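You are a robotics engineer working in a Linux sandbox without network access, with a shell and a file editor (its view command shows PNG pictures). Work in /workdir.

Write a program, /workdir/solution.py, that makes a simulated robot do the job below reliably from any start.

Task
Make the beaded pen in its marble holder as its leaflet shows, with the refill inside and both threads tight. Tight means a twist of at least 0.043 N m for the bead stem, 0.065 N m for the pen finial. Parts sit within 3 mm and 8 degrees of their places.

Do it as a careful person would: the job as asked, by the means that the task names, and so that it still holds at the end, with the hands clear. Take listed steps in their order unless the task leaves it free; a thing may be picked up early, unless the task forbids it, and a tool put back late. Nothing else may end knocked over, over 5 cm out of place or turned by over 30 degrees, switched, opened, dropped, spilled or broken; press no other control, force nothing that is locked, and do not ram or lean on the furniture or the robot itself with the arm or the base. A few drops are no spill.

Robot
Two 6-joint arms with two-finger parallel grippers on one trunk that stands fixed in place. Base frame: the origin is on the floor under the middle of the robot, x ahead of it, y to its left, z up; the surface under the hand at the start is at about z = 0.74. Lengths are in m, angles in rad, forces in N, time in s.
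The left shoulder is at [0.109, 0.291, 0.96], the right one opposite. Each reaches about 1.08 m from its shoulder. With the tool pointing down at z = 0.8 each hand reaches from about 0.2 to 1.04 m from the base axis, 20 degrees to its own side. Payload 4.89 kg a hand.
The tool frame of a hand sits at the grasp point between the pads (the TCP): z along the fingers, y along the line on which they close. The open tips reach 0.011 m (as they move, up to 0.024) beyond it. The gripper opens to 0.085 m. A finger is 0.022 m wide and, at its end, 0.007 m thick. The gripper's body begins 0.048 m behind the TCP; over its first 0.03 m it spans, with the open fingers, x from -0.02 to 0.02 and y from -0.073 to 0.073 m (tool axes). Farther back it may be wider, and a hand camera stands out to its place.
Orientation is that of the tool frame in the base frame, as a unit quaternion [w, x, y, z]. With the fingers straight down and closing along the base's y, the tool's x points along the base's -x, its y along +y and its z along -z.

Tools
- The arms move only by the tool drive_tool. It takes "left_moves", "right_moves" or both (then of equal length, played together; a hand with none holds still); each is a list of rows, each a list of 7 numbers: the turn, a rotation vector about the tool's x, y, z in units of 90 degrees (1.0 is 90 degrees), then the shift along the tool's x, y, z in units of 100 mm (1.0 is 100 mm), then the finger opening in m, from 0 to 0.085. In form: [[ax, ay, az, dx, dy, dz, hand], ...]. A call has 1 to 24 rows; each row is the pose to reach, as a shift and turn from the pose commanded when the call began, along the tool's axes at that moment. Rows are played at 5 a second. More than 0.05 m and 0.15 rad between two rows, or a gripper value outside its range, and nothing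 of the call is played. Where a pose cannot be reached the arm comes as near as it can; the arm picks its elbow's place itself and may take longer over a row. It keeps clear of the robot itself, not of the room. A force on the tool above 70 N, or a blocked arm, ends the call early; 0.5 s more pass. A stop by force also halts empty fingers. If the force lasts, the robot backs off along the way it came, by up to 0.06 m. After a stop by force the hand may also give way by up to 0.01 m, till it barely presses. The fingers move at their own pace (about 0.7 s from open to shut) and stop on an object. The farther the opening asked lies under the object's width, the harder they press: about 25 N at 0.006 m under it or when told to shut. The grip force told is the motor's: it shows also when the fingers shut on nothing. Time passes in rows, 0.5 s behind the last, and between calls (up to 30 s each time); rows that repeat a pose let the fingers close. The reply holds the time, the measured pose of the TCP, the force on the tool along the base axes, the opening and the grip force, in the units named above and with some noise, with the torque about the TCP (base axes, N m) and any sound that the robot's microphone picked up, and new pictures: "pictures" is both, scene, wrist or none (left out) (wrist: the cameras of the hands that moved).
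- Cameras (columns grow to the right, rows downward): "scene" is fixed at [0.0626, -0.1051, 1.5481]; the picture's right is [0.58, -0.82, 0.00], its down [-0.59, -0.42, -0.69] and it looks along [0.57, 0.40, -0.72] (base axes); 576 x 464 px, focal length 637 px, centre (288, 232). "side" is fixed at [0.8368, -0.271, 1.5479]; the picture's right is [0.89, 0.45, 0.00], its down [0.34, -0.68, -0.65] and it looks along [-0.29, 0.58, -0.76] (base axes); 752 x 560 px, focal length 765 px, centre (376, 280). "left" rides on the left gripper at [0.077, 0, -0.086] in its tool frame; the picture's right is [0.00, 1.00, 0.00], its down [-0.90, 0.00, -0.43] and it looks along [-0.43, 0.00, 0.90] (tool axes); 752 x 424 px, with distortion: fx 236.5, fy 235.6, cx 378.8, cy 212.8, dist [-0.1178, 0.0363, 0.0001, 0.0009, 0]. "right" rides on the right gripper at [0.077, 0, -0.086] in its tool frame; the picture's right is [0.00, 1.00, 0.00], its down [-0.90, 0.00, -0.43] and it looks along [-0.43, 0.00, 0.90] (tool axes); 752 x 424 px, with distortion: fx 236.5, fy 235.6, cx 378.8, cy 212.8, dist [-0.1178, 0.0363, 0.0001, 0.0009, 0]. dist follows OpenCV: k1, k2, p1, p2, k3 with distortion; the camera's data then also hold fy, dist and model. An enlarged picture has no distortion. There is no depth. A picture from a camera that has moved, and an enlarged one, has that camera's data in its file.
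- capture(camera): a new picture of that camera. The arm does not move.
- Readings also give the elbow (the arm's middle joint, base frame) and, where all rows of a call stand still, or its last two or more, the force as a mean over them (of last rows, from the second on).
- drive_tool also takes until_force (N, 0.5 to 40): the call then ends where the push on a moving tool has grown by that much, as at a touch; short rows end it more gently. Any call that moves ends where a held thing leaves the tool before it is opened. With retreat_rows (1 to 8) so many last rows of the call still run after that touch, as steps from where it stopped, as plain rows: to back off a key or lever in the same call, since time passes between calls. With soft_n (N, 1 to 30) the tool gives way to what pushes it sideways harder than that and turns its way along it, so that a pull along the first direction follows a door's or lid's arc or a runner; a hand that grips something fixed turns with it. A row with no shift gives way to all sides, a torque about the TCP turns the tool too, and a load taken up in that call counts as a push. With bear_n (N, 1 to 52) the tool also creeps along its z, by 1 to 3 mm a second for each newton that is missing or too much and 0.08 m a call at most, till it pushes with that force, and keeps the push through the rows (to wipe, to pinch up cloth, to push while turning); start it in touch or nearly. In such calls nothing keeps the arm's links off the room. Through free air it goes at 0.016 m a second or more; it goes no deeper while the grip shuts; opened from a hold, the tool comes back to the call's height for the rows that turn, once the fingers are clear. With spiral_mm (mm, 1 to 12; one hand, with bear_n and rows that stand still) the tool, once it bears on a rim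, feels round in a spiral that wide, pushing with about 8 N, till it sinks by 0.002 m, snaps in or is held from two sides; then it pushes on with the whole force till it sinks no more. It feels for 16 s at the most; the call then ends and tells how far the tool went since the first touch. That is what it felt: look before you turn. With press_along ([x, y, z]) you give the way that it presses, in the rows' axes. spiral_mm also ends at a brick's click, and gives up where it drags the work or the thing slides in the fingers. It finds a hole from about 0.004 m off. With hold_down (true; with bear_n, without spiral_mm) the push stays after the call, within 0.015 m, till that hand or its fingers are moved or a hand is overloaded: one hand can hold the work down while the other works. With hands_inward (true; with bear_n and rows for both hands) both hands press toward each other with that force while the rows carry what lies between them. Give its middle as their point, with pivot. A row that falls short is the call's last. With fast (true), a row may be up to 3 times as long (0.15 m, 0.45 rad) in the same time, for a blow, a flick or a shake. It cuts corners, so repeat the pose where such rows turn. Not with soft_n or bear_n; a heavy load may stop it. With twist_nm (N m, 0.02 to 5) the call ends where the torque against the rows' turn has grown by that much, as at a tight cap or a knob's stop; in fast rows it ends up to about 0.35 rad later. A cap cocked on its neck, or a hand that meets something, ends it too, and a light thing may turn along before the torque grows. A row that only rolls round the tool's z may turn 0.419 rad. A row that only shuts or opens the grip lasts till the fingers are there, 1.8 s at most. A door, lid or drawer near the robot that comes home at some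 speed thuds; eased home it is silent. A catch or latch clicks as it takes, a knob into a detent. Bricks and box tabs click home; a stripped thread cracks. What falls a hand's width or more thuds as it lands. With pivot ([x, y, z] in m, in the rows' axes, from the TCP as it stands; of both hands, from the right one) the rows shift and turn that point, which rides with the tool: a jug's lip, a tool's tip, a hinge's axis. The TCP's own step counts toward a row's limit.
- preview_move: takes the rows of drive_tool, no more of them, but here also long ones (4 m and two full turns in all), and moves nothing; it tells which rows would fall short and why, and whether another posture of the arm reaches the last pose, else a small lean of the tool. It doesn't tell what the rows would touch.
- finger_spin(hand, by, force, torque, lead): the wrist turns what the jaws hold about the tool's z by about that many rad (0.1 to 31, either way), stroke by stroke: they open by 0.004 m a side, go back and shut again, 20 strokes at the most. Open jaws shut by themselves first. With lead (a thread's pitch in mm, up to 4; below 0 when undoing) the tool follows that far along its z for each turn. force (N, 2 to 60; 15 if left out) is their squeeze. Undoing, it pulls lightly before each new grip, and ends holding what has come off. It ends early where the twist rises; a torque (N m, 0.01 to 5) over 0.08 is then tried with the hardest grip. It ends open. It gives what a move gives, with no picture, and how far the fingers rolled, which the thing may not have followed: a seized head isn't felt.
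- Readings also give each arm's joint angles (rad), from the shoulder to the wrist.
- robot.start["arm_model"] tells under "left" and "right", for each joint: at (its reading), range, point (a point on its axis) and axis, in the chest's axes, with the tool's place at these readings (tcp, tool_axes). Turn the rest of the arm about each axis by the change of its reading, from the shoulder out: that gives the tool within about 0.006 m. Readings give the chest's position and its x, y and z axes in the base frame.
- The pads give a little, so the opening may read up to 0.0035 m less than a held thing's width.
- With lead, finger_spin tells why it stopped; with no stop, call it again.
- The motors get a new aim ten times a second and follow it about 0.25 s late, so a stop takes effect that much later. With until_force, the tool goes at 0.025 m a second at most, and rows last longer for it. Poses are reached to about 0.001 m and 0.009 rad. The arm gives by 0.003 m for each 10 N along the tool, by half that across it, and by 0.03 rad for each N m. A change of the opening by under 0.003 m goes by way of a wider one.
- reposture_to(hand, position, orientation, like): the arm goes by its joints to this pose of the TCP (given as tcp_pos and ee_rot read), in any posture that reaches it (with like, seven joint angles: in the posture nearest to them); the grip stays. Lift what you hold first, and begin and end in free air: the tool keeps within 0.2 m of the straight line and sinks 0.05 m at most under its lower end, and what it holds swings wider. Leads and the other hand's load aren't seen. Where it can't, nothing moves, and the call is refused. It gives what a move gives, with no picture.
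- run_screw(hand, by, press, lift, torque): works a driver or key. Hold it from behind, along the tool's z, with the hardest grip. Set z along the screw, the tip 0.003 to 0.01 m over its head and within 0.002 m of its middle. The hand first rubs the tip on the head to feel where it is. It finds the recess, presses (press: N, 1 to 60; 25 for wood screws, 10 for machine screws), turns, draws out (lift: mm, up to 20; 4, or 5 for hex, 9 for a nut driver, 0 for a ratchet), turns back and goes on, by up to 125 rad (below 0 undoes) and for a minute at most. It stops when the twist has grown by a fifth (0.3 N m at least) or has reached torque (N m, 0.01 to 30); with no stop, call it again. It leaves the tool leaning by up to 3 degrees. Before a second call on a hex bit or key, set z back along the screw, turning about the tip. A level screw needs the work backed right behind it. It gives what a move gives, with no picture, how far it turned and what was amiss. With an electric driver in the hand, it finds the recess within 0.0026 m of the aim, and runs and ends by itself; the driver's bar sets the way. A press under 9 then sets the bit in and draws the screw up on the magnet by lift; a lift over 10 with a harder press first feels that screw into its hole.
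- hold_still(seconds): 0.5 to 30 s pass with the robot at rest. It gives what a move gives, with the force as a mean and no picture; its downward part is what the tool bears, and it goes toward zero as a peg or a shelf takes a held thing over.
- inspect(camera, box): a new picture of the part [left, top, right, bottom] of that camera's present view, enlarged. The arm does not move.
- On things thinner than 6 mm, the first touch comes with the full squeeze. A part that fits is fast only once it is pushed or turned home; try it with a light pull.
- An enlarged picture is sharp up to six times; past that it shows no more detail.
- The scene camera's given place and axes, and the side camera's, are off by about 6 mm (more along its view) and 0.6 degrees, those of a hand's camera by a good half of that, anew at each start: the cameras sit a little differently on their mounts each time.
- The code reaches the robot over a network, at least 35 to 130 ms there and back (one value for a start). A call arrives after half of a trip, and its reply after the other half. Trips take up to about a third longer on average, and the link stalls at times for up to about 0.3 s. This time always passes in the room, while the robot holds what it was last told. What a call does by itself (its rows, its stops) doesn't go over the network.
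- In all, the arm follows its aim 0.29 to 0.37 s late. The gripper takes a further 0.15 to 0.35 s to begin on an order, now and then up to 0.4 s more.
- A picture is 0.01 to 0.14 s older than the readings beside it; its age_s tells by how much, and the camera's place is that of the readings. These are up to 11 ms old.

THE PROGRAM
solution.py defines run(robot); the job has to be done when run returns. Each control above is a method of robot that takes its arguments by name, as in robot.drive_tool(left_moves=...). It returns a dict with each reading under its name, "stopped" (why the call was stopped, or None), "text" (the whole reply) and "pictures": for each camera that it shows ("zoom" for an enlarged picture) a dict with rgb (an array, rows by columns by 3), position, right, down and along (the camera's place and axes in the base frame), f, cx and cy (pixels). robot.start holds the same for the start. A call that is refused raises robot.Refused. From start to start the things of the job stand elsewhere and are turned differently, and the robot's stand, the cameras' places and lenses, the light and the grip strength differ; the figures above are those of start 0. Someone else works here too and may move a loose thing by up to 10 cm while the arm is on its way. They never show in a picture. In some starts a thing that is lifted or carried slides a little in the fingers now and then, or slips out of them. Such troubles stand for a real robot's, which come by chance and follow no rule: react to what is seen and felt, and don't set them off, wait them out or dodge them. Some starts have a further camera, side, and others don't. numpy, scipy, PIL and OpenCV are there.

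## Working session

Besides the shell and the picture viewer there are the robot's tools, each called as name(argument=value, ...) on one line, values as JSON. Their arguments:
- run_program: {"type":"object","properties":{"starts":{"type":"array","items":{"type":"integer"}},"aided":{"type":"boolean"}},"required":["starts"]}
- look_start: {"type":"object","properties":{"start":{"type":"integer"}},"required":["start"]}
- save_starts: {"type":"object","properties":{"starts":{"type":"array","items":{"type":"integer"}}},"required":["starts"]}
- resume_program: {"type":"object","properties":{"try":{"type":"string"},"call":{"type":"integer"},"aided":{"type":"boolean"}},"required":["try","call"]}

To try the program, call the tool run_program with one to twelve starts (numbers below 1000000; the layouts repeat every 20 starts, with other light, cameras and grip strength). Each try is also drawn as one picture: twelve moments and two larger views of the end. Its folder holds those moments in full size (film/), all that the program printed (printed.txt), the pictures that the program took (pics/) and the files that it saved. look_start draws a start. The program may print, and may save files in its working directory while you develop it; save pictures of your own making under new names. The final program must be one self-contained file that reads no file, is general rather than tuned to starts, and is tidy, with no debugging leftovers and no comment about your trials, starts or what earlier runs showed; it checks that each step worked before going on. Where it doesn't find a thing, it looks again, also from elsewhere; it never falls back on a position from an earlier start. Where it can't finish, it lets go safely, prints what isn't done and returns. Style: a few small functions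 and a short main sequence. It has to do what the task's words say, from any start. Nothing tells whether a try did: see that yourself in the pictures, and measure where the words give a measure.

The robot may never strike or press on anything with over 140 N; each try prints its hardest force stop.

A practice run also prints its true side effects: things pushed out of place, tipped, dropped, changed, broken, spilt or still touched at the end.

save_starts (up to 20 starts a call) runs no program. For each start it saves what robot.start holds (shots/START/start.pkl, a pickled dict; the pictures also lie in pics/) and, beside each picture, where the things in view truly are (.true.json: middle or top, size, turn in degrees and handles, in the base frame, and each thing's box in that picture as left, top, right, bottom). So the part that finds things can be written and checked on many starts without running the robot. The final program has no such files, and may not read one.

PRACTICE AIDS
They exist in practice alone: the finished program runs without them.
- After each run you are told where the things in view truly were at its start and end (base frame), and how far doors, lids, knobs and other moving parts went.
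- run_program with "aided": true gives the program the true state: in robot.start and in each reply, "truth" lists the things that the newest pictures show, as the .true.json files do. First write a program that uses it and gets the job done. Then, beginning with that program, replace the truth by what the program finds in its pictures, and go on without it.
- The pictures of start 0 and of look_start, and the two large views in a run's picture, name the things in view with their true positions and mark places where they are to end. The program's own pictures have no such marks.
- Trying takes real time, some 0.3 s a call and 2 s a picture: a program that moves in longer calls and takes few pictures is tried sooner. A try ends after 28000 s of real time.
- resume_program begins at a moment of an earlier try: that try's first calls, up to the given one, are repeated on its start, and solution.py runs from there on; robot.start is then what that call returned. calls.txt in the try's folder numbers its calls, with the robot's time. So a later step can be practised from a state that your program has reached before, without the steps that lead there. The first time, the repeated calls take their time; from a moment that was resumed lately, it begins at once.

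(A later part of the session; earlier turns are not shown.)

run_program(starts=[12,13,14,15,16,17,18,19,20,21,22,23], aided=true)

```text
start 12: the program ran to its end; ended at 400 s after 308 calls; force stops 0; side effects: pn barrel is still touched; pn finial is still touched; picture: runs/017_start12/film.png
truly, at the start (base frame, m): pen barrel middle [0.681, 0.392, 0.783], turned -106.0 degrees; ink refill middle [0.638, 0.404, 0.777], turned -106.0 degrees; brass spacer bead middle [0.66, 0.329, 0.744], turned -93.0 degrees; teal clay bead middle [0.692, 0.332, 0.745], turned 103.0 degrees; pink clay bead middle [0.548, 0.291, 0.746], turned -24.0 degrees; daisy clay bead middle [0.502, 0.229, 0.748], turned -92.0 degrees; purple clay bead middle [0.562, 0.07, 0.746], turned -142.0 degrees; white clay bead middle [0.628, 0.101, 0.745], turned -29.0 degrees; brass spacer bead middle [0.725, 0.143, 0.744], turned 67.0 degrees; bead stem middle [0.595, 0.416, 0.818], turned -106.0 degrees; pen finial middle [0.514, 0.182, 0.747], turned -80.0 degrees; earring box middle [0.525, -0.058, 0.749], turned -86.0 degrees; pendant box middle [0.635, -0.058, 0.749], turned -86.0 degrees; pink mailer left inner wall middle [0.543, -0.143, 0.741], turned to -0.0 degrees (shut 90.0, open 0.0); pink mailer left wall top middle [0.543, -0.174, 0.741], turned to -0.0 degrees (shut 90.0, open 0.0); pen parts block middle [0.638, 0.404, 0.757], turned -106.0 degrees
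truly, at the end (base frame, m): pen barrel middle [0.635, 0.231, 0.785], turned -111.0 degrees; ink refill middle [0.635, 0.231, 0.786], turned -92.0 degrees; brass spacer bead middle [0.637, 0.232, 0.908], turned -175.0 degrees; teal clay bead middle [0.636, 0.232, 0.849], turned 5.0 degrees; pink clay bead middle [0.636, 0.232, 0.86], turned -107.0 degrees; daisy clay bead middle [0.636, 0.232, 0.874], turned -166.0 degrees; purple clay bead middle [0.636, 0.232, 0.888], turned 141.0 degrees; white clay bead middle [0.636, 0.232, 0.899], turned -128.0 degrees; brass spacer bead middle [0.636, 0.232, 0.84], turned -14.0 degrees; bead stem middle [0.636, 0.232, 0.869], turned 22.0 degrees; pen finial middle [0.635, 0.233, 0.944], turned 93.0 degrees; marble pen holder middle [0.636, 0.231, 0.761], turned -90.0 degrees; pen parts block middle [0.639, 0.404, 0.757], turned -106.0 degrees; pen leaflet middle [0.912, 0.206, 0.873], turned -81.0 degrees; pendant box middle [0.635, -0.058, 0.749], turned -86.0 degrees; earring box middle [0.525, -0.058, 0.749], turned -86.0 degrees
truly, parts that move: pink mailer left inner wall turns from 90 (shut) to 0 (open) degrees: -0 at the start, -0 to -0 on the way, -0 at the end; pink mailer left wall top turns from 90 (shut) to 0 (open) degrees: -0 at the start, -0 to -0 on the way, -0 at the end; pink mailer left outer wall turns from 90 (shut) to 0 (open) degrees: -0 at the start, -0 to -0 on the way, -0 at the end; pink mailer left back ear turns from 90 (shut) to 0 (open) degrees: 0 at the start, 0 to 0 on the way, 0 at the end; pink mailer left front ear turns from 90 (shut) to 0 (open) degrees: -0 at the start, -0 to -0 on the way, -0 at the end
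Not done: the finial does not go on the pen
sim 400 s, real 1138 s, 78 pictures

start 13: the program ran to its end; ended at 487 s after 326 calls; force stops 0; side effects: none; picture: runs/017_start13/film.png
truly, at the start (base frame, m): pen barrel middle [0.784, 0.431, 0.783], turned -60.0 degrees; ink refill middle [0.745, 0.408, 0.777], turned -60.0 degrees; brass spacer bead middle [0.621, 0.303, 0.744], turned 156.0 degrees; teal clay bead middle [0.619, 0.241, 0.745], turned -60.0 degrees; pink clay bead middle [0.726, 0.124, 0.746], turned 34.0 degrees; daisy clay bead middle [0.586, 0.079, 0.748], turned -122.0 degrees; purple clay bead middle [0.703, 0.042, 0.746], turned -70.0 degrees; white clay bead middle [0.534, 0.02, 0.745], turned 57.0 degrees; brass spacer bead middle [0.803, 0.229, 0.744], turned 34.0 degrees; bead stem middle [0.706, 0.386, 0.818], turned -60.0 degrees; pen finial middle [0.66, 0.204, 0.747], turned 21.0 degrees; earring box middle [0.625, -0.058, 0.749], turned -86.0 degrees; pink mailer left inner wall middle [0.643, -0.143, 0.741], turned to -0.0 degrees (shut 90.0, open 0.0); pink mailer left front ear middle [0.565, -0.214, 0.741], turned to -0.0 degrees (shut 90.0, open 0.0); pink mailer left wall top middle [0.643, -0.174, 0.741], turned to -0.0 degrees (shut 90.0, open 0.0); pink mailer left outer wall middle [0.643, -0.205, 0.741], turned to -0.0 degrees (shut 90.0, open 0.0)
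truly, at the end (base frame, m): pen barrel middle [0.736, 0.23, 0.785], turned -55.0 degrees; ink refill middle [0.737, 0.23, 0.786], turned -53.0 degrees; brass spacer bead middle [0.737, 0.231, 0.84], turned 66.0 degrees; teal clay bead middle [0.737, 0.231, 0.849], turned -142.0 degrees; pink clay bead middle [0.737, 0.231, 0.86], turned -58.0 degrees; daisy clay bead middle [0.737, 0.232, 0.874], turned 151.0 degrees; purple clay bead middle [0.738, 0.232, 0.888], turned -159.0 degrees; white clay bead middle [0.738, 0.232, 0.899], turned -179.0 degrees; brass spacer bead middle [0.738, 0.232, 0.908], turned -58.0 degrees; bead stem middle [0.737, 0.231, 0.869], turned 68.0 degrees; pen finial middle [0.738, 0.232, 0.92], turned 155.0 degrees; marble pen holder middle [0.736, 0.23, 0.761], turned -90.0 degrees; pink mailer left front ear middle [0.565, -0.214, 0.741], turned to -0.0 degrees (shut 90.0, open 0.0); pink mailer left outer wall middle [0.643, -0.205, 0.741], turned to -0.0 degrees (shut 90.0, open 0.0); pink mailer left wall top middle [0.643, -0.174, 0.741], turned to -0.0 degrees (shut 90.0, open 0.0); pink mailer front wall middle [0.563, -0.315, 0.741], turned to 0.0 degrees (shut 90.0, open 0.0)
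truly, parts that move: pink mailer left inner wall turns from 90 (shut) to 0 (open) degrees: -0 at the start, -0 to -0 on the way, -0 at the end; pink mailer left front ear turns from 90 (shut) to 0 (open) degrees: -0 at the start, -0 to -0 on the way, -0 at the end; pink mailer left wall top turns from 90 (shut) to 0 (open) degrees: -0 at the start, -0 to -0 on the way, -0 at the end; pink mailer left outer wall turns from 90 (shut) to 0 (open) degrees: -0 at the start, -0 to -0 on the way, -0 at the end; pink mailer front wall turns from 90 (shut) to 0 (open) degrees: 0 at the start, 0 to 0 on the way, 0 at the end
Done.
sim 487 s, real 1470 s, 71 pictures

start 14: the program ran to its end; ended at 399 s after 272 calls; force stops 0; side effects: none; picture: runs/017_start14/film.png
truly, at the start (base frame, m): pen barrel middle [0.658, 0.454, 0.783], turned -86.0 degrees; ink refill middle [0.613, 0.451, 0.777], turned -86.0 degrees; brass spacer bead middle [0.728, 0.379, 0.744], turned 152.0 degrees; teal clay bead middle [0.519, 0.146, 0.745], turned -85.0 degrees; pink clay bead middle [0.799, 0.292, 0.746], turned -155.0 degrees; daisy clay bead middle [0.614, 0.247, 0.748], turned -124.0 degrees; purple clay bead middle [0.671, 0.359, 0.746], turned 96.0 degrees; white clay bead middle [0.736, 0.411, 0.745], turned 174.0 degrees; brass spacer bead middle [0.567, 0.24, 0.744], turned -62.0 degrees; bead stem middle [0.568, 0.447, 0.818], turned -86.0 degrees; pen finial middle [0.502, 0.097, 0.747], turned 65.0 degrees; pen parts block middle [0.613, 0.451, 0.757], turned -86.0 degrees; earring box middle [0.575, -0.008, 0.749], turned -86.0 degrees; pink mailer left inner wall middle [0.593, -0.093, 0.741], turned to -0.0 degrees (shut 90.0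, open 0.0); pink mailer left wall top middle [0.593, -0.124, 0.741], turned to -0.0 degrees (shut 90.0, open 0.0); pink mailer left front ear middle [0.515, -0.164, 0.741], turned to -0.0 degrees (shut 90.0, open 0.0)
truly, at the end (base frame, m): pen barrel middle [0.686, 0.279, 0.785], turned -84.0 degrees; ink refill middle [0.686, 0.279, 0.786], turned -83.0 degrees; brass spacer bead middle [0.687, 0.28, 0.84], turned 41.0 degrees; teal clay bead middle [0.687, 0.279, 0.849], turned -157.0 degrees; pink clay bead middle [0.687, 0.28, 0.86], turned 126.0 degrees; daisy clay bead middle [0.687, 0.279, 0.874], turned 152.0 degrees; purple clay bead middle [0.687, 0.28, 0.888], turned -145.0 degrees; white clay bead middle [0.687, 0.28, 0.899], turned -91.0 degrees; brass spacer bead middle [0.567, 0.24, 0.744], turned -62.0 degrees; bead stem middle [0.687, 0.279, 0.869], turned 76.0 degrees; pen finial middle [0.502, 0.097, 0.747], turned 65.0 degrees; pink mailer middle [0.593, -0.265, 0.741], turned -90.0 degrees; pink mailer front wall middle [0.513, -0.265, 0.741], turned to 0.0 degrees (shut 90.0, open 0.0); pink mailer left outer wall middle [0.593, -0.155, 0.741], turned to -0.0 degrees (shut 90.0, open 0.0); pink mailer left front ear middle [0.515, -0.164, 0.741], turned to -0.0 degrees (shut 90.0, open 0.0); pink mailer left wall top middle [0.593, -0.124, 0.741], turned to -0.0 degrees (shut 90.0, open 0.0)
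truly, parts that move: pink mailer left inner wall turns from 90 (shut) to 0 (open) degrees: -0 at the start, -0 to -0 on the way, -0 at the end; pink mailer left wall top turns from 90 (shut) to 0 (open) degrees: -0 at the start, -0 to -0 on the way, -0 at the end; pink mailer left front ear turns from 90 (shut) to 0 (open) degrees: -0 at the start, -0 to -0 on the way, -0 at the end; pink mailer front wall turns from 90 (shut) to 0 (open) degrees: 0 at the start, 0 to 0 on the way, 0 at the end; pink mailer left outer wall turns from 90 (shut) to 0 (open) degrees: -0 at the start, -0 to -0 on the way, -0 at the end
Not done: the white bead is not found
sim 399 s, real 1004 s, 80 pictures

start 15: the program ran to its end; ended at 498 s after 334 calls; force stops 0; side effects: none; picture: runs/017_start15/film.png
truly, at the start (base frame, m): pen barrel middle [0.669, 0.345, 0.783], turned -114.0 degrees; ink refill middle [0.628, 0.363, 0.777], turned -114.0 degrees; brass spacer bead middle [0.586, 0.009, 0.744], turned 29.0 degrees; teal clay bead middle [0.57, 0.208, 0.745], turned 156.0 degrees; pink clay bead middle [0.769, 0.232, 0.746], turned 98.0 degrees; daisy clay bead middle [0.624, 0.103, 0.748], turned 33.0 degrees; purple clay bead middle [0.565, 0.26, 0.746], turned 152.0 degrees; white clay bead middle [0.49, 0.133, 0.745], turned -36.0 degrees; brass spacer bead middle [0.631, 0.145, 0.744], turned 97.0 degrees; bead stem middle [0.587, 0.381, 0.818], turned -114.0 degrees; pen finial middle [0.558, 0.076, 0.747], turned 151.0 degrees; earring box middle [0.575, -0.058, 0.749], turned -86.0 degrees; pen parts block middle [0.628, 0.363, 0.757], turned -114.0 degrees; pendant box middle [0.685, -0.058, 0.749], turned -86.0 degrees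; pink mailer left inner wall middle [0.593, -0.143, 0.741], turned to -0.0 degrees (shut 90.0, open 0.0); pink mailer left wall top middle [0.593, -0.174, 0.741], turned to -0.0 degrees (shut 90.0, open 0.0)
truly, at the end (base frame, m): pen barrel middle [0.685, 0.23, 0.785], turned -119.0 degrees; ink refill middle [0.685, 0.23, 0.786], turned -114.0 degrees; brass spacer bead middle [0.684, 0.23, 0.84], turned -72.0 degrees; teal clay bead middle [0.684, 0.23, 0.849], turned 60.0 degrees; pink clay bead middle [0.684, 0.23, 0.86], turned 9.0 degrees; daisy clay bead middle [0.683, 0.23, 0.874], turned -81.0 degrees; purple clay bead middle [0.683, 0.23, 0.888], turned 63.0 degrees; white clay bead middle [0.683, 0.23, 0.899], turned -115.0 degrees; brass spacer bead middle [0.683, 0.23, 0.908], turned -177.0 degrees; bead stem middle [0.684, 0.23, 0.869], turned 19.0 degrees; pen finial middle [0.683, 0.23, 0.92], turned 52.0 degrees; marble pen holder middle [0.685, 0.229, 0.761], turned -90.0 degrees; pink mailer left outer wall middle [0.593, -0.205, 0.741], turned to -0.0 degrees (shut 90.0, open 0.0); pen parts block middle [0.628, 0.363, 0.757], turned -114.0 degrees; pink mailer left front ear middle [0.515, -0.214, 0.741], turned to -0.0 degrees (shut 90.0, open 0.0); pink mailer left wall top middle [0.593, -0.174, 0.741], turned to -0.0 degrees (shut 90.0, open 0.0)
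truly, parts that move: pink mailer left inner wall turns from 90 (shut) to 0 (open) degrees: -0 at the start, -0 to -0 on the way, -0 at the end; pink mailer left wall top turns from 90 (shut) to 0 (open) degrees: -0 at the start, -0 to -0 on the way, -0 at the end; pink mailer left outer wall turns from 90 (shut) to 0 (open) degrees: -0 at the start, -0 to -0 on the way, -0 at the end; pink mailer left front ear turns from 90 (shut) to 0 (open) degrees: -0 at the start, -0 to -0 on the way, -0 at the end
Done.
sim 498 s, real 1547 s, 72 pictures

start 16: the program ran to its end; ended at 419 s after 271 calls; force stops 0; side effects: none; picture: runs/017_start16/film.png
truly, at the start (base frame, m): pen barrel middle [0.668, 0.403, 0.783], turned -62.0 degrees; ink refill middle [0.629, 0.381, 0.777], turned -62.0 degrees; brass spacer bead middle [0.616, 0.033, 0.744], turned 149.0 degrees; teal clay bead middle [0.664, 0.142, 0.745], turned -142.0 degrees; pink clay bead middle [0.571, 0.153, 0.746], turned -87.0 degrees; daisy clay bead middle [0.566, 0.295, 0.748], turned -83.0 degrees; purple clay bead middle [0.777, 0.099, 0.746], turned -165.0 degrees; white clay bead middle [0.809, 0.152, 0.745], turned 72.0 degrees; brass spacer bead middle [0.561, 0.108, 0.744], turned 115.0 degrees; bead stem middle [0.589, 0.36, 0.818], turned -62.0 degrees; pen finial middle [0.738, 0.153, 0.747], turned 14.0 degrees; pen parts block middle [0.629, 0.381, 0.757], turned -62.0 degrees; earring box middle [0.625, -0.058, 0.749], turned -86.0 degrees; pink mailer left inner wall middle [0.643, -0.143, 0.741], turned to -0.0 degrees (shut 90.0, open 0.0); pink mailer left wall top middle [0.643, -0.174, 0.741], turned to -0.0 degrees (shut 90.0, open 0.0);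 pink mailer left front ear middle [0.565, -0.214, 0.741], turned to -0.0 degrees (shut 90.0, open 0.0)
truly, at the end (base frame, m): pen barrel middle [0.735, 0.23, 0.785], turned -60.0 degrees; ink refill middle [0.734, 0.23, 0.786], turned -56.0 degrees; brass spacer bead middle [0.616, 0.033, 0.744], turned 149.0 degrees; teal clay bead middle [0.734, 0.232, 0.849], turned 145.0 degrees; pink clay bead middle [0.733, 0.232, 0.86], turned -167.0 degrees; daisy clay bead middle [0.732, 0.233, 0.874], turned -166.0 degrees; purple clay bead middle [0.732, 0.233, 0.888], turned 115.0 degrees; white clay bead middle [0.732, 0.233, 0.899], turned -1.0 degrees; brass spacer bead middle [0.733, 0.232, 0.84], turned 10.0 degrees; bead stem middle [0.733, 0.232, 0.869], turned 71.0 degrees; pen finial middle [0.738, 0.153, 0.747], turned 14.0 degrees; pen parts block middle [0.628, 0.381, 0.757], turned -62.0 degrees; pink mailer left front ear middle [0.565, -0.214, 0.741], turned to -0.0 degrees (shut 90.0, open 0.0); pink mailer left outer wall middle [0.643, -0.205, 0.741], turned to -0.0 degrees (shut 90.0, open 0.0); pink mailer left wall top middle [0.643, -0.174, 0.741], turned to -0.0 degrees (shut 90.0, open 0.0); pink mailer front wall middle [0.563, -0.315, 0.741], turned to 0.0 degrees (shut 90.0, open 0.0)
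truly, parts that move: pink mailer left inner wall turns from 90 (shut) to 0 (open) degrees: -0 at the start, -0 to -0 on the way, -0 at the end; pink mailer left wall top turns from 90 (shut) to 0 (open) degrees: -0 at the start, -0 to -0 on the way, -0 at the end; pink mailer left front ear turns from 90 (shut) to 0 (open) degrees: -0 at the start, -0 to -0 on the way, -0 at the end; pink mailer left outer wall turns from 90 (shut) to 0 (open) degrees: -0 at the start, -0 to -0 on the way, -0 at the end; pink mailer front wall turns from 90 (shut) to 0 (open) degrees: 0 at the start, 0 to 0 on the way, 0 at the end
Not done: the white bead is not found
sim 419 s, real 1009 s, 80 pictures

start 17: the program ran to its end; ended at 486 s after 324 calls; force stops 0; side effects: none; picture: runs/017_start17/film.png
truly, at the start (base frame, m): pen barrel middle [0.582, 0.503, 0.783], turned -81.0 degrees; ink refill middle [0.537, 0.496, 0.777], turned -81.0 degrees; brass spacer bead middle [0.512, 0.381, 0.744], turned 90.0 degrees; teal clay bead middle [0.469, 0.282, 0.745], turned -108.0 degrees; pink clay bead middle [0.669, 0.333, 0.746], turned -33.0 degrees; daisy clay bead middle [0.657, 0.246, 0.748], turned 123.0 degrees; purple clay bead middle [0.506, 0.286, 0.746], turned -50.0 degrees; white clay bead middle [0.58, 0.208, 0.745], turned 174.0 degrees; brass spacer bead middle [0.396, 0.323, 0.744], turned 117.0 degrees; bead stem middle [0.493, 0.489, 0.818], turned -81.0 degrees; pen finial middle [0.493, 0.194, 0.747], turned -75.0 degrees; pen parts block middle [0.537, 0.496, 0.757], turned -81.0 degrees; earring box middle [0.475, 0.042, 0.749], turned -86.0 degrees; pink mailer left inner wall middle [0.493, -0.043, 0.741], turned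 to -0.0 degrees (shut 90.0, open 0.0); pendant box middle [0.585, 0.042, 0.749], turned -86.0 degrees; pink mailer left wall top middle [0.493, -0.074, 0.741], turned to -0.0 degrees (shut 90.0, open 0.0)
truly, at the end (base frame, m): pen barrel middle [0.585, 0.33, 0.785], turned -77.0 degrees; ink refill middle [0.586, 0.33, 0.786], turned -77.0 degrees; brass spacer bead middle [0.587, 0.331, 0.84], turned 10.0 degrees; teal clay bead middle [0.587, 0.331, 0.849], turned -174.0 degrees; pink clay bead middle [0.587, 0.33, 0.86], turned -113.0 degrees; daisy clay bead middle [0.587, 0.331, 0.874], turned 39.0 degrees; purple clay bead middle [0.587, 0.331, 0.888], turned -131.0 degrees; white clay bead middle [0.587, 0.331, 0.899], turned 96.0 degrees; brass spacer bead middle [0.588, 0.331, 0.908], turned -99.0 degrees; bead stem middle [0.587, 0.331, 0.869], turned 76.0 degrees; pen finial middle [0.588, 0.331, 0.92], turned 68.0 degrees; marble pen holder middle [0.585, 0.33, 0.761], turned -90.0 degrees; pink mailer back wall middle [0.573, -0.215, 0.741], turned to -0.0 degrees (shut 90.0, open 0.0); pen leaflet middle [0.807, 0.303, 0.873], turned -92.0 degrees; pink mailer middle [0.493, -0.215, 0.741], turned -90.0 degrees; pink mailer lid middle [0.652, -0.215, 0.741], turned to -0.0 degrees (shut 90.0, open 0.0)
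truly, parts that move: pink mailer left inner wall turns from 90 (shut) to 0 (open) degrees: -0 at the start, -0 to -0 on the way, -0 at the end; pink mailer left wall top turns from 90 (shut) to 0 (open) degrees: -0 at the start, -0 to -0 on the way, -0 at the end; pink mailer back wall turns from 90 (shut) to 0 (open) degrees: -0 at the start, -0 to -0 on the way, -0 at the end; pink mailer lid turns from 90 (shut) to 0 (open) degrees: -0 at the start, -0 to -0 on the way, -0 at the end; pink mailer right back ear turns from 90 (shut) to 0 (open) degrees: 0 at the start, 0 to 0 on the way, 0 at the end; pink mailer left back ear turns from 90 (shut) to 0 (open) degrees: 0 at the start, 0 to 0 on the way, 0 at the end
Done.
sim 486 s, real 1535 s, 69 pictures

start 18: the program ran to its end; ended at 481 s after 320 calls; force stops 0; side effects: none; picture: runs/017_start18/film.png
truly, at the start (base frame, m): pen barrel middle [0.681, 0.337, 0.783], turned -80.0 degrees; ink refill middle [0.637, 0.329, 0.777], turned -80.0 degrees; brass spacer bead middle [0.74, 0.299, 0.744], turned -170.0 degrees; teal clay bead middle [0.492, 0.35, 0.745], turned 162.0 degrees; pink clay bead middle [0.559, 0.164, 0.746], turned 40.0 degrees; daisy clay bead middle [0.473, 0.166, 0.748], turned -13.0 degrees; purple clay bead middle [0.673, 0.076, 0.746], turned 153.0 degrees; white clay bead middle [0.568, 0.078, 0.745], turned 61.0 degrees; brass spacer bead middle [0.62, 0.063, 0.744], turned 157.0 degrees; bead stem middle [0.592, 0.321, 0.818], turned -80.0 degrees; pen finial middle [0.523, 0.261, 0.747], turned -46.0 degrees; earring box middle [0.525, -0.058, 0.749], turned -86.0 degrees; pendant box middle [0.635, -0.058, 0.749], turned -86.0 degrees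; pink mailer left inner wall middle [0.543, -0.143, 0.741], turned to -0.0 degrees (shut 90.0, open 0.0); pink mailer left wall top middle [0.543, -0.174, 0.741], turned to -0.0 degrees (shut 90.0, open 0.0); pen parts block middle [0.637, 0.329, 0.757], turned -80.0 degrees
truly, at the end (base frame, m): pen barrel middle [0.636, 0.23, 0.785], turned -78.0 degrees; ink refill middle [0.636, 0.231, 0.786], turned -76.0 degrees; brass spacer bead middle [0.637, 0.231, 0.84], turned 20.0 degrees; teal clay bead middle [0.637, 0.231, 0.849], turned 81.0 degrees; pink clay bead middle [0.637, 0.231, 0.86], turned -42.0 degrees; daisy clay bead middle [0.637, 0.231, 0.874], turned -97.0 degrees; purple clay bead middle [0.638, 0.232, 0.888], turned 66.0 degrees; white clay bead middle [0.638, 0.232, 0.899], turned -27.0 degrees; brass spacer bead middle [0.638, 0.232, 0.908], turned 70.0 degrees; bead stem middle [0.637, 0.231, 0.869], turned 69.0 degrees; pen finial middle [0.638, 0.232, 0.92], turned 92.0 degrees; marble pen holder middle [0.635, 0.23, 0.761], turned -90.0 degrees; pen parts block middle [0.637, 0.328, 0.757], turned -80.0 degrees; pink mailer left outer wall middle [0.543, -0.205, 0.741], turned to -0.0 degrees (shut 90.0, open 0.0); pink mailer left wall top middle [0.543, -0.174, 0.741], turned to -0.0 degrees (shut 90.0, open 0.0); pink mailer left back ear middle [0.621, -0.214, 0.741], turned to 0.0 degrees (shut 90.0, open 0.0)
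truly, parts that move: pink mailer left inner wall turns from 90 (shut) to 0 (open) degrees: -0 at the start, -0 to -0 on the way, -0 at the end; pink mailer left wall top turns from 90 (shut) to 0 (open) degrees: -0 at the start, -0 to -0 on the way, -0 at the end; pink mailer left outer wall turns from 90 (shut) to 0 (open) degrees: -0 at the start, -0 to -0 on the way, -0 at the end; pink mailer left back ear turns from 90 (shut) to 0 (open) degrees: 0 at the start, 0 to 0 on the way, 0 at the end; pink mailer left front ear turns from 90 (shut) to 0 (open) degrees: -0 at the start, -0 to -0 on the way, -0 at the end
Done.
sim 480 s, real 1490 s, 69 pictures

start 19: the program ran to its end; ended at 491 s after 323 calls; force stops 0; side effects: none; picture: runs/017_start19/film.png
truly, at the start (base frame, m): pen barrel middle [0.676, 0.384, 0.783], turned -82.0 degrees; ink refill middle [0.632, 0.378, 0.777], turned -82.0 degrees; brass spacer bead middle [0.629, 0.308, 0.744], turned 92.0 degrees; teal clay bead middle [0.554, 0.038, 0.745], turned 26.0 degrees; pink clay bead middle [0.635, 0.112, 0.746], turned 89.0 degrees; daisy clay bead middle [0.601, 0.151, 0.748], turned -28.0 degrees; purple clay bead middle [0.69, 0.297, 0.746], turned -95.0 degrees; white clay bead middle [0.474, 0.122, 0.745], turned 147.0 degrees; brass spacer bead middle [0.631, 0.077, 0.744], turned 88.0 degrees; bead stem middle [0.587, 0.371, 0.818], turned -82.0 degrees; pen finial middle [0.603, 0.11, 0.747], turned 91.0 degrees; earring box middle [0.525, -0.058, 0.749], turned -86.0 degrees; pendant box middle [0.635, -0.058, 0.749], turned -86.0 degrees; pink mailer left inner wall middle [0.543, -0.143, 0.741], turned to -0.0 degrees (shut 90.0, open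 0.0); pen parts block middle [0.632, 0.378, 0.757], turned -82.0 degrees; pink mailer left wall top middle [0.543, -0.174, 0.741], turned to -0.0 degrees (shut 90.0, open 0.0)
truly, at the end (base frame, m): pen barrel middle [0.636, 0.23, 0.785], turned -79.0 degrees; ink refill middle [0.636, 0.229, 0.786], turned -89.0 degrees; brass spacer bead middle [0.637, 0.23, 0.908], turned -54.0 degrees; teal clay bead middle [0.636, 0.23, 0.849], turned -56.0 degrees; pink clay bead middle [0.636, 0.23, 0.86], turned 2.0 degrees; daisy clay bead middle [0.636, 0.23, 0.874], turned -109.0 degrees; purple clay bead middle [0.637, 0.23, 0.888], turned -178.0 degrees; white clay bead middle [0.637, 0.23, 0.899], turned 55.0 degrees; brass spacer bead middle [0.636, 0.23, 0.84], turned -14.0 degrees; bead stem middle [0.637, 0.23, 0.869], turned 69.0 degrees; pen finial middle [0.637, 0.23, 0.92], turned -95.0 degrees; marble pen holder middle [0.635, 0.23, 0.761], turned -90.0 degrees; pink mailer left outer wall middle [0.543, -0.205, 0.741], turned to -0.0 degrees (shut 90.0, open 0.0); pen parts block middle [0.631, 0.377, 0.757], turned -82.0 degrees; pink mailer left wall top middle [0.543, -0.174, 0.741], turned to -0.0 degrees (shut 90.0, open 0.0); pink mailer left back ear middle [0.621, -0.214, 0.741], turned to 0.0 degrees (shut 90.0, open 0.0)
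truly, parts that move: pink mailer left inner wall turns from 90 (shut) to 0 (open) degrees: -0 at the start, -0 to -0 on the way, -0 at the end; pink mailer left wall top turns from 90 (shut) to 0 (open) degrees: -0 at the start, -0 to -0 on the way, -0 at the end; pink mailer left outer wall turns from 90 (shut) to 0 (open) degrees: -0 at the start, -0 to -0 on the way, -0 at the end; pink mailer left back ear turns from 90 (shut) to 0 (open) degrees: 0 at the start, 0 to 0 on the way, 0 at the end; pink mailer left front ear turns from 90 (shut) to 0 (open) degrees: -0 at the start, -0 to -0 on the way, -0 at the end
Done.
sim 491 s, real 1449 s, 69 pictures

start 20: the program ran to its end; ended at 469 s after 324 calls; force stops 0; side effects: none; picture: runs/017_start20/film.png
truly, at the start (base frame, m): pen barrel middle [0.691, 0.394, 0.783], turned -74.0 degrees; ink refill middle [0.648, 0.382, 0.777], turned -74.0 degrees; brass spacer bead middle [0.622, 0.105, 0.744], turned 107.0 degrees; teal clay bead middle [0.721, 0.248, 0.745], turned 135.0 degrees; pink clay bead middle [0.599, 0.034, 0.746], turned 158.0 degrees; daisy clay bead middle [0.718, 0.092, 0.748], turned 82.0 degrees; purple clay bead middle [0.668, 0.126, 0.746], turned 6.0 degrees; white clay bead middle [0.479, 0.246, 0.745], turned 58.0 degrees; brass spacer bead middle [0.456, 0.16, 0.744], turned 58.0 degrees; bead stem middle [0.605, 0.369, 0.818], turned -74.0 degrees; pen finial middle [0.541, 0.265, 0.747], turned -136.0 degrees; earring box middle [0.525, -0.058, 0.749], turned -86.0 degrees; pink mailer left inner wall middle [0.543, -0.143, 0.741], turned to -0.0 degrees (shut 90.0, open 0.0); pendant box middle [0.635, -0.058, 0.749], turned -86.0 degrees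; pink mailer left wall top middle [0.543, -0.174, 0.741], turned to -0.0 degrees (shut 90.0, open 0.0); pink mailer left outer wall middle [0.543, -0.205, 0.741], turned to -0.0 degrees (shut 90.0, open 0.0)
truly, at the end (base frame, m): pen barrel middle [0.636, 0.229, 0.785], turned -77.0 degrees; ink refill middle [0.635, 0.229, 0.786], turned -81.0 degrees; brass spacer bead middle [0.634, 0.23, 0.908], turned 12.0 degrees; teal clay bead middle [0.635, 0.229, 0.849], turned 51.0 degrees; pink clay bead middle [0.635, 0.23, 0.86], turned 56.0 degrees; daisy clay bead middle [0.635, 0.23, 0.874], turned -18.0 degrees; purple clay bead middle [0.634, 0.23, 0.888], turned 60.0 degrees; white clay bead middle [0.634, 0.23, 0.899], turned 126.0 degrees; brass spacer bead middle [0.635, 0.229, 0.84], turned 173.0 degrees; bead stem middle [0.634, 0.23, 0.869], turned 67.0 degrees; pen finial middle [0.634, 0.23, 0.92], turned -11.0 degrees; marble pen holder middle [0.636, 0.229, 0.761], turned -90.0 degrees; pink mailer left outer wall middle [0.543, -0.205, 0.741], turned to -0.0 degrees (shut 90.0, open 0.0); pink mailer left wall top middle [0.543, -0.174, 0.741], turned to -0.0 degrees (shut 90.0, open 0.0); pink mailer left back ear middle [0.621, -0.214, 0.741], turned to 0.0 degrees (shut 90.0, open 0.0); pen parts block middle [0.649, 0.382, 0.757], turned -74.0 degrees
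truly, parts that move: pink mailer left inner wall turns from 90 (shut) to 0 (open) degrees: -0 at the start, -0 to -0 on the way, -0 at the end; pink mailer left wall top turns from 90 (shut) to 0 (open) degrees: -0 at the start, -0 to -0 on the way, -0 at the end; pink mailer left outer wall turns from 90 (shut) to 0 (open) degrees: -0 at the start, -0 to -0 on the way, -0 at the end; pink mailer left back ear turns from 90 (shut) to 0 (open) degrees: 0 at the start, 0 to 0 on the way, 0 at the end; pink mailer left front ear turns from 90 (shut) to 0 (open) degrees: -0 at the start, -0 to -0 on the way, -0 at the end
Done.
sim 469 s, real 1520 s, 69 pictures

start 21: the program ran to its end; ended at 407 s after 274 calls; force stops 0; side effects: none; picture: runs/017_start21/film.png
truly, at the start (base frame, m): pen barrel middle [0.806, 0.345, 0.783], turned -80.0 degrees; ink refill middle [0.762, 0.337, 0.777], turned -80.0 degrees; brass spacer bead middle [0.601, 0.225, 0.744], turned 148.0 degrees; teal clay bead middle [0.806, 0.114, 0.745], turned 64.0 degrees; pink clay bead middle [0.649, 0.341, 0.746], turned -75.0 degrees; daisy clay bead middle [0.656, 0.202, 0.748], turned 88.0 degrees; purple clay bead middle [0.606, 0.395, 0.746], turned -38.0 degrees; white clay bead middle [0.85, 0.25, 0.745], turned -127.0 degrees; brass spacer bead middle [0.678, 0.072, 0.744], turned 122.0 degrees; bead stem middle [0.717, 0.33, 0.818], turned -80.0 degrees; pen finial middle [0.838, 0.205, 0.747], turned 173.0 degrees; earring box middle [0.625, -0.058, 0.749], turned -86.0 degrees; pink mailer left inner wall middle [0.643, -0.143, 0.741], turned to -0.0 degrees (shut 90.0, open 0.0); pendant box middle [0.735, -0.058, 0.749], turned -86.0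 degrees; pink mailer left wall top middle [0.643, -0.174, 0.741], turned to -0.0 degrees (shut 90.0, open 0.0); pink mailer left front ear middle [0.565, -0.214, 0.741], turned to -0.0 degrees (shut 90.0, open 0.0)
truly, at the end (base frame, m): pen barrel middle [0.735, 0.231, 0.785], turned -81.0 degrees; ink refill middle [0.736, 0.231, 0.786], turned -74.0 degrees; brass spacer bead middle [0.737, 0.232, 0.84], turned 47.0 degrees; teal clay bead middle [0.736, 0.233, 0.849], turned -18.0 degrees; pink clay bead middle [0.736, 0.233, 0.86], turned -153.0 degrees; daisy clay bead middle [0.736, 0.233, 0.874], turned 4.0 degrees; purple clay bead middle [0.737, 0.233, 0.888], turned -114.0 degrees; white clay bead middle [0.738, 0.234, 0.899], turned 151.0 degrees; brass spacer bead middle [0.678, 0.072, 0.744], turned 122.0 degrees; bead stem middle [0.737, 0.233, 0.869], turned 62.0 degrees; pen finial middle [0.838, 0.205, 0.747], turned 173.0 degrees; pen parts block middle [0.762, 0.338, 0.757], turned -80.0 degrees; pink mailer left front ear middle [0.565, -0.214, 0.741], turned to -0.0 degrees (shut 90.0, open 0.0); pen leaflet middle [0.989, 0.165, 0.873], turned -89.0 degrees; pink mailer left outer wall middle [0.643, -0.205, 0.741], turned to -0.0 degrees (shut 90.0, open 0.0); pink mailer left wall top middle [0.643, -0.174, 0.741], turned to -0.0 degrees (shut 90.0, open 0.0)
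truly, parts that move: pink mailer left inner wall turns from 90 (shut) to 0 (open) degrees: -0 at the start, -0 to -0 on the way, -0 at the end; pink mailer left wall top turns from 90 (shut) to 0 (open) degrees: -0 at the start, -0 to -0 on the way, -0 at the end; pink mailer left front ear turns from 90 (shut) to 0 (open) degrees: -0 at the start, -0 to -0 on the way, -0 at the end; pink mailer left outer wall turns from 90 (shut) to 0 (open) degrees: -0 at the start, -0 to -0 on the way, -0 at the end; pink mailer front wall turns from 90 (shut) to 0 (open) degrees: 0 at the start, 0 to 0 on the way, 0 at the end
Not done: the white bead is not found
sim 407 s, real 1013 s, 80 pictures

start 22: the program ran to its end; ended at 394 s after 267 calls; force stops 0; side effects: none; picture: runs/017_start22/film.png
truly, at the start (base frame, m): pen barrel middle [0.798, 0.332, 0.783], turned -93.0 degrees; ink refill middle [0.754, 0.334, 0.777], turned -93.0 degrees; brass spacer bead middle [0.764, 0.188, 0.744], turned -82.0 degrees; teal clay bead middle [0.898, 0.096, 0.745], turned -131.0 degrees; pink clay bead middle [0.728, 0.059, 0.746], turned 1.0 degrees; daisy clay bead middle [0.655, 0.188, 0.748], turned 96.0 degrees; purple clay bead middle [0.887, 0.478, 0.746], turned -36.0 degrees; white clay bead middle [0.917, 0.186, 0.745], turned -151.0 degrees; brass spacer bead middle [0.821, 0.041, 0.744], turned 47.0 degrees; bead stem middle [0.709, 0.337, 0.818], turned -93.0 degrees; pen finial middle [0.767, 0.253, 0.747], turned 148.0 degrees; pink mailer left front ear middle [0.665, -0.215, 0.741], turned to -0.0 degrees (shut 90.0, open 0.0); earring box middle [0.725, -0.058, 0.749], turned -86.0 degrees; pink mailer left inner wall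 middle [0.743, -0.143, 0.741], turned to -0.0 degrees (shut 90.0, open 0.0); pink mailer left wall top middle [0.743, -0.174, 0.741], turned to -0.0 degrees (shut 90.0, open 0.0); pink mailer left outer wall middle [0.743, -0.205, 0.741], turned to -0.0 degrees (shut 90.0, open 0.0)
truly, at the end (base frame, m): pen barrel middle [0.835, 0.23, 0.785], turned -93.0 degrees; ink refill middle [0.836, 0.231, 0.786], turned -88.0 degrees; brass spacer bead middle [0.776, 0.251, 0.746], turned 73.0 degrees; teal clay bead middle [0.836, 0.23, 0.849], turned 151.0 degrees; pink clay bead middle [0.835, 0.23, 0.86], turned -114.0 degrees; daisy clay bead middle [0.836, 0.23, 0.874], turned 18.0 degrees; purple clay bead middle [0.836, 0.231, 0.888], turned -114.0 degrees; white clay bead middle [0.836, 0.231, 0.899], turned 152.0 degrees; brass spacer bead middle [0.835, 0.23, 0.84], turned -45.0 degrees; bead stem middle [0.836, 0.23, 0.869], turned 15.0 degrees; pen finial middle [0.765, 0.254, 0.747], turned 149.0 degrees; pink mailer left front ear middle [0.665, -0.215, 0.741], turned to -0.0 degrees (shut 90.0, open 0.0); pink mailer front wall middle [0.663, -0.315, 0.741], turned to 0.0 degrees (shut 90.0, open 0.0); pink mailer left outer wall middle [0.743, -0.205, 0.741], turned to -0.0 degrees (shut 90.0, open 0.0); pink mailer left wall top middle [0.743, -0.174, 0.741], turned to -0.0 degrees (shut 90.0, open 0.0); pink mailer left inner wall middle [0.743, -0.143, 0.741], turned to -0.0 degrees (shut 90.0, open 0.0)
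truly, parts that move: pink mailer left front ear turns from 90 (shut) to 0 (open) degrees: -0 at the start, -0 to -0 on the way, -0 at the end; pink mailer left inner wall turns from 90 (shut) to 0 (open) degrees: -0 at the start, -0 to -0 on the way, -0 at the end; pink mailer left wall top turns from 90 (shut) to 0 (open) degrees: -0 at the start, -0 to -0 on the way, -0 at the end; pink mailer left outer wall turns from 90 (shut) to 0 (open) degrees: -0 at the start, -0 to -0 on the way, -0 at the end; pink mailer front wall turns from 90 (shut) to 0 (open) degrees: 0 at the start, 0 to 0 on the way, 0 at the end
Not done: the brass bead is not found
sim 394 s, real 998 s, 71 pictures

start 23: the program ran to its end; ended at 479 s after 319 calls; force stops 0; side effects: none; picture: runs/017_start23/film.png
truly, at the start (base frame, m): pen barrel middle [0.543, 0.4, 0.783], turned -98.0 degrees; ink refill middle [0.499, 0.406, 0.777], turned -98.0 degrees; brass spacer bead middle [0.416, 0.219, 0.744], turned -3.0 degrees; teal clay bead middle [0.411, 0.285, 0.745], turned -141.0 degrees; pink clay bead middle [0.344, 0.299, 0.746], turned -96.0 degrees; daisy clay bead middle [0.593, 0.333, 0.748], turned 43.0 degrees; purple clay bead middle [0.592, 0.113, 0.746], turned 86.0 degrees; white clay bead middle [0.535, 0.046, 0.745], turned 168.0 degrees; brass spacer bead middle [0.438, 0.152, 0.744], turned -55.0 degrees; bead stem middle [0.454, 0.412, 0.818], turned -98.0 degrees; pen finial middle [0.451, 0.062, 0.747], turned -102.0 degrees; pendant box middle [0.535, -0.058, 0.749], turned -86.0 degrees; earring box middle [0.425, -0.058, 0.749], turned -86.0 degrees; pink mailer left inner wall middle [0.443, -0.143, 0.741], turned to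 -0.0 degrees (shut 90.0, open 0.0); marble pen holder middle [0.535, 0.23, 0.761], turned -90.0 degrees; pink mailer left wall top middle [0.443, -0.174, 0.741], turned to -0.0 degrees (shut 90.0, open 0.0)
truly, at the end (base frame, m): pen barrel middle [0.536, 0.23, 0.785], turned -104.0 degrees; ink refill middle [0.536, 0.23, 0.786], turned -112.0 degrees; brass spacer bead middle [0.537, 0.229, 0.84], turned -82.0 degrees; teal clay bead middle [0.537, 0.229, 0.849], turned 133.0 degrees; pink clay bead middle [0.537, 0.23, 0.86], turned 33.0 degrees; daisy clay bead middle [0.537, 0.229, 0.874], turned -70.0 degrees; purple clay bead middle [0.537, 0.229, 0.888], turned 1.0 degrees; white clay bead middle [0.538, 0.229, 0.899], turned 77.0 degrees; brass spacer bead middle [0.538, 0.229, 0.908], turned -122.0 degrees; bead stem middle [0.537, 0.229, 0.869], turned 20.0 degrees; pen finial middle [0.538, 0.229, 0.92], turned 37.0 degrees; marble pen holder middle [0.535, 0.23, 0.761], turned -90.0 degrees; pink mailer left back ear middle [0.521, -0.214, 0.741], turned to 0.0 degrees (shut 90.0, open 0.0); pink mailer left lid wing middle [0.603, -0.221, 0.741], turned to 0.0 degrees (shut 90.0, open 0.0); pink mailer back wall middle [0.523, -0.315, 0.741], turned to -0.0 degrees (shut 90.0, open 0.0); pink mailer lid middle [0.602, -0.315, 0.741], turned to -0.0 degrees (shut 90.0, open 0.0)
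truly, parts that move: pink mailer left inner wall turns from 90 (shut) to 0 (open) degrees: -0 at the start, -0 to -0 on the way, -0 at the end; pink mailer left wall top turns from 90 (shut) to 0 (open) degrees: -0 at the start, -0 to -0 on the way, -0 at the end; pink mailer left back ear turns from 90 (shut) to 0 (open) degrees: 0 at the start, 0 to 0 on the way, 0 at the end; pink mailer left lid wing turns from 90 (shut) to 0 (open) degrees: 0 at the start, 0 to 0 on the way, 0 at the end; pink mailer back wall turns from 90 (shut) to 0 (open) degrees: -0 at the start, -0 to -0 on the way, -0 at the end; pink mailer lid turns from 90 (shut) to 0 (open) degrees: -0 at the start, -0 to -0 on the way, -0 at the end; pink mailer left outer wall turns from 90 (shut) to 0 (open) degrees: -0 at the start, -0 to -0 on the way, -0 at the end
Done.
sim 479 s, real 1558 s, 69 pictures
```

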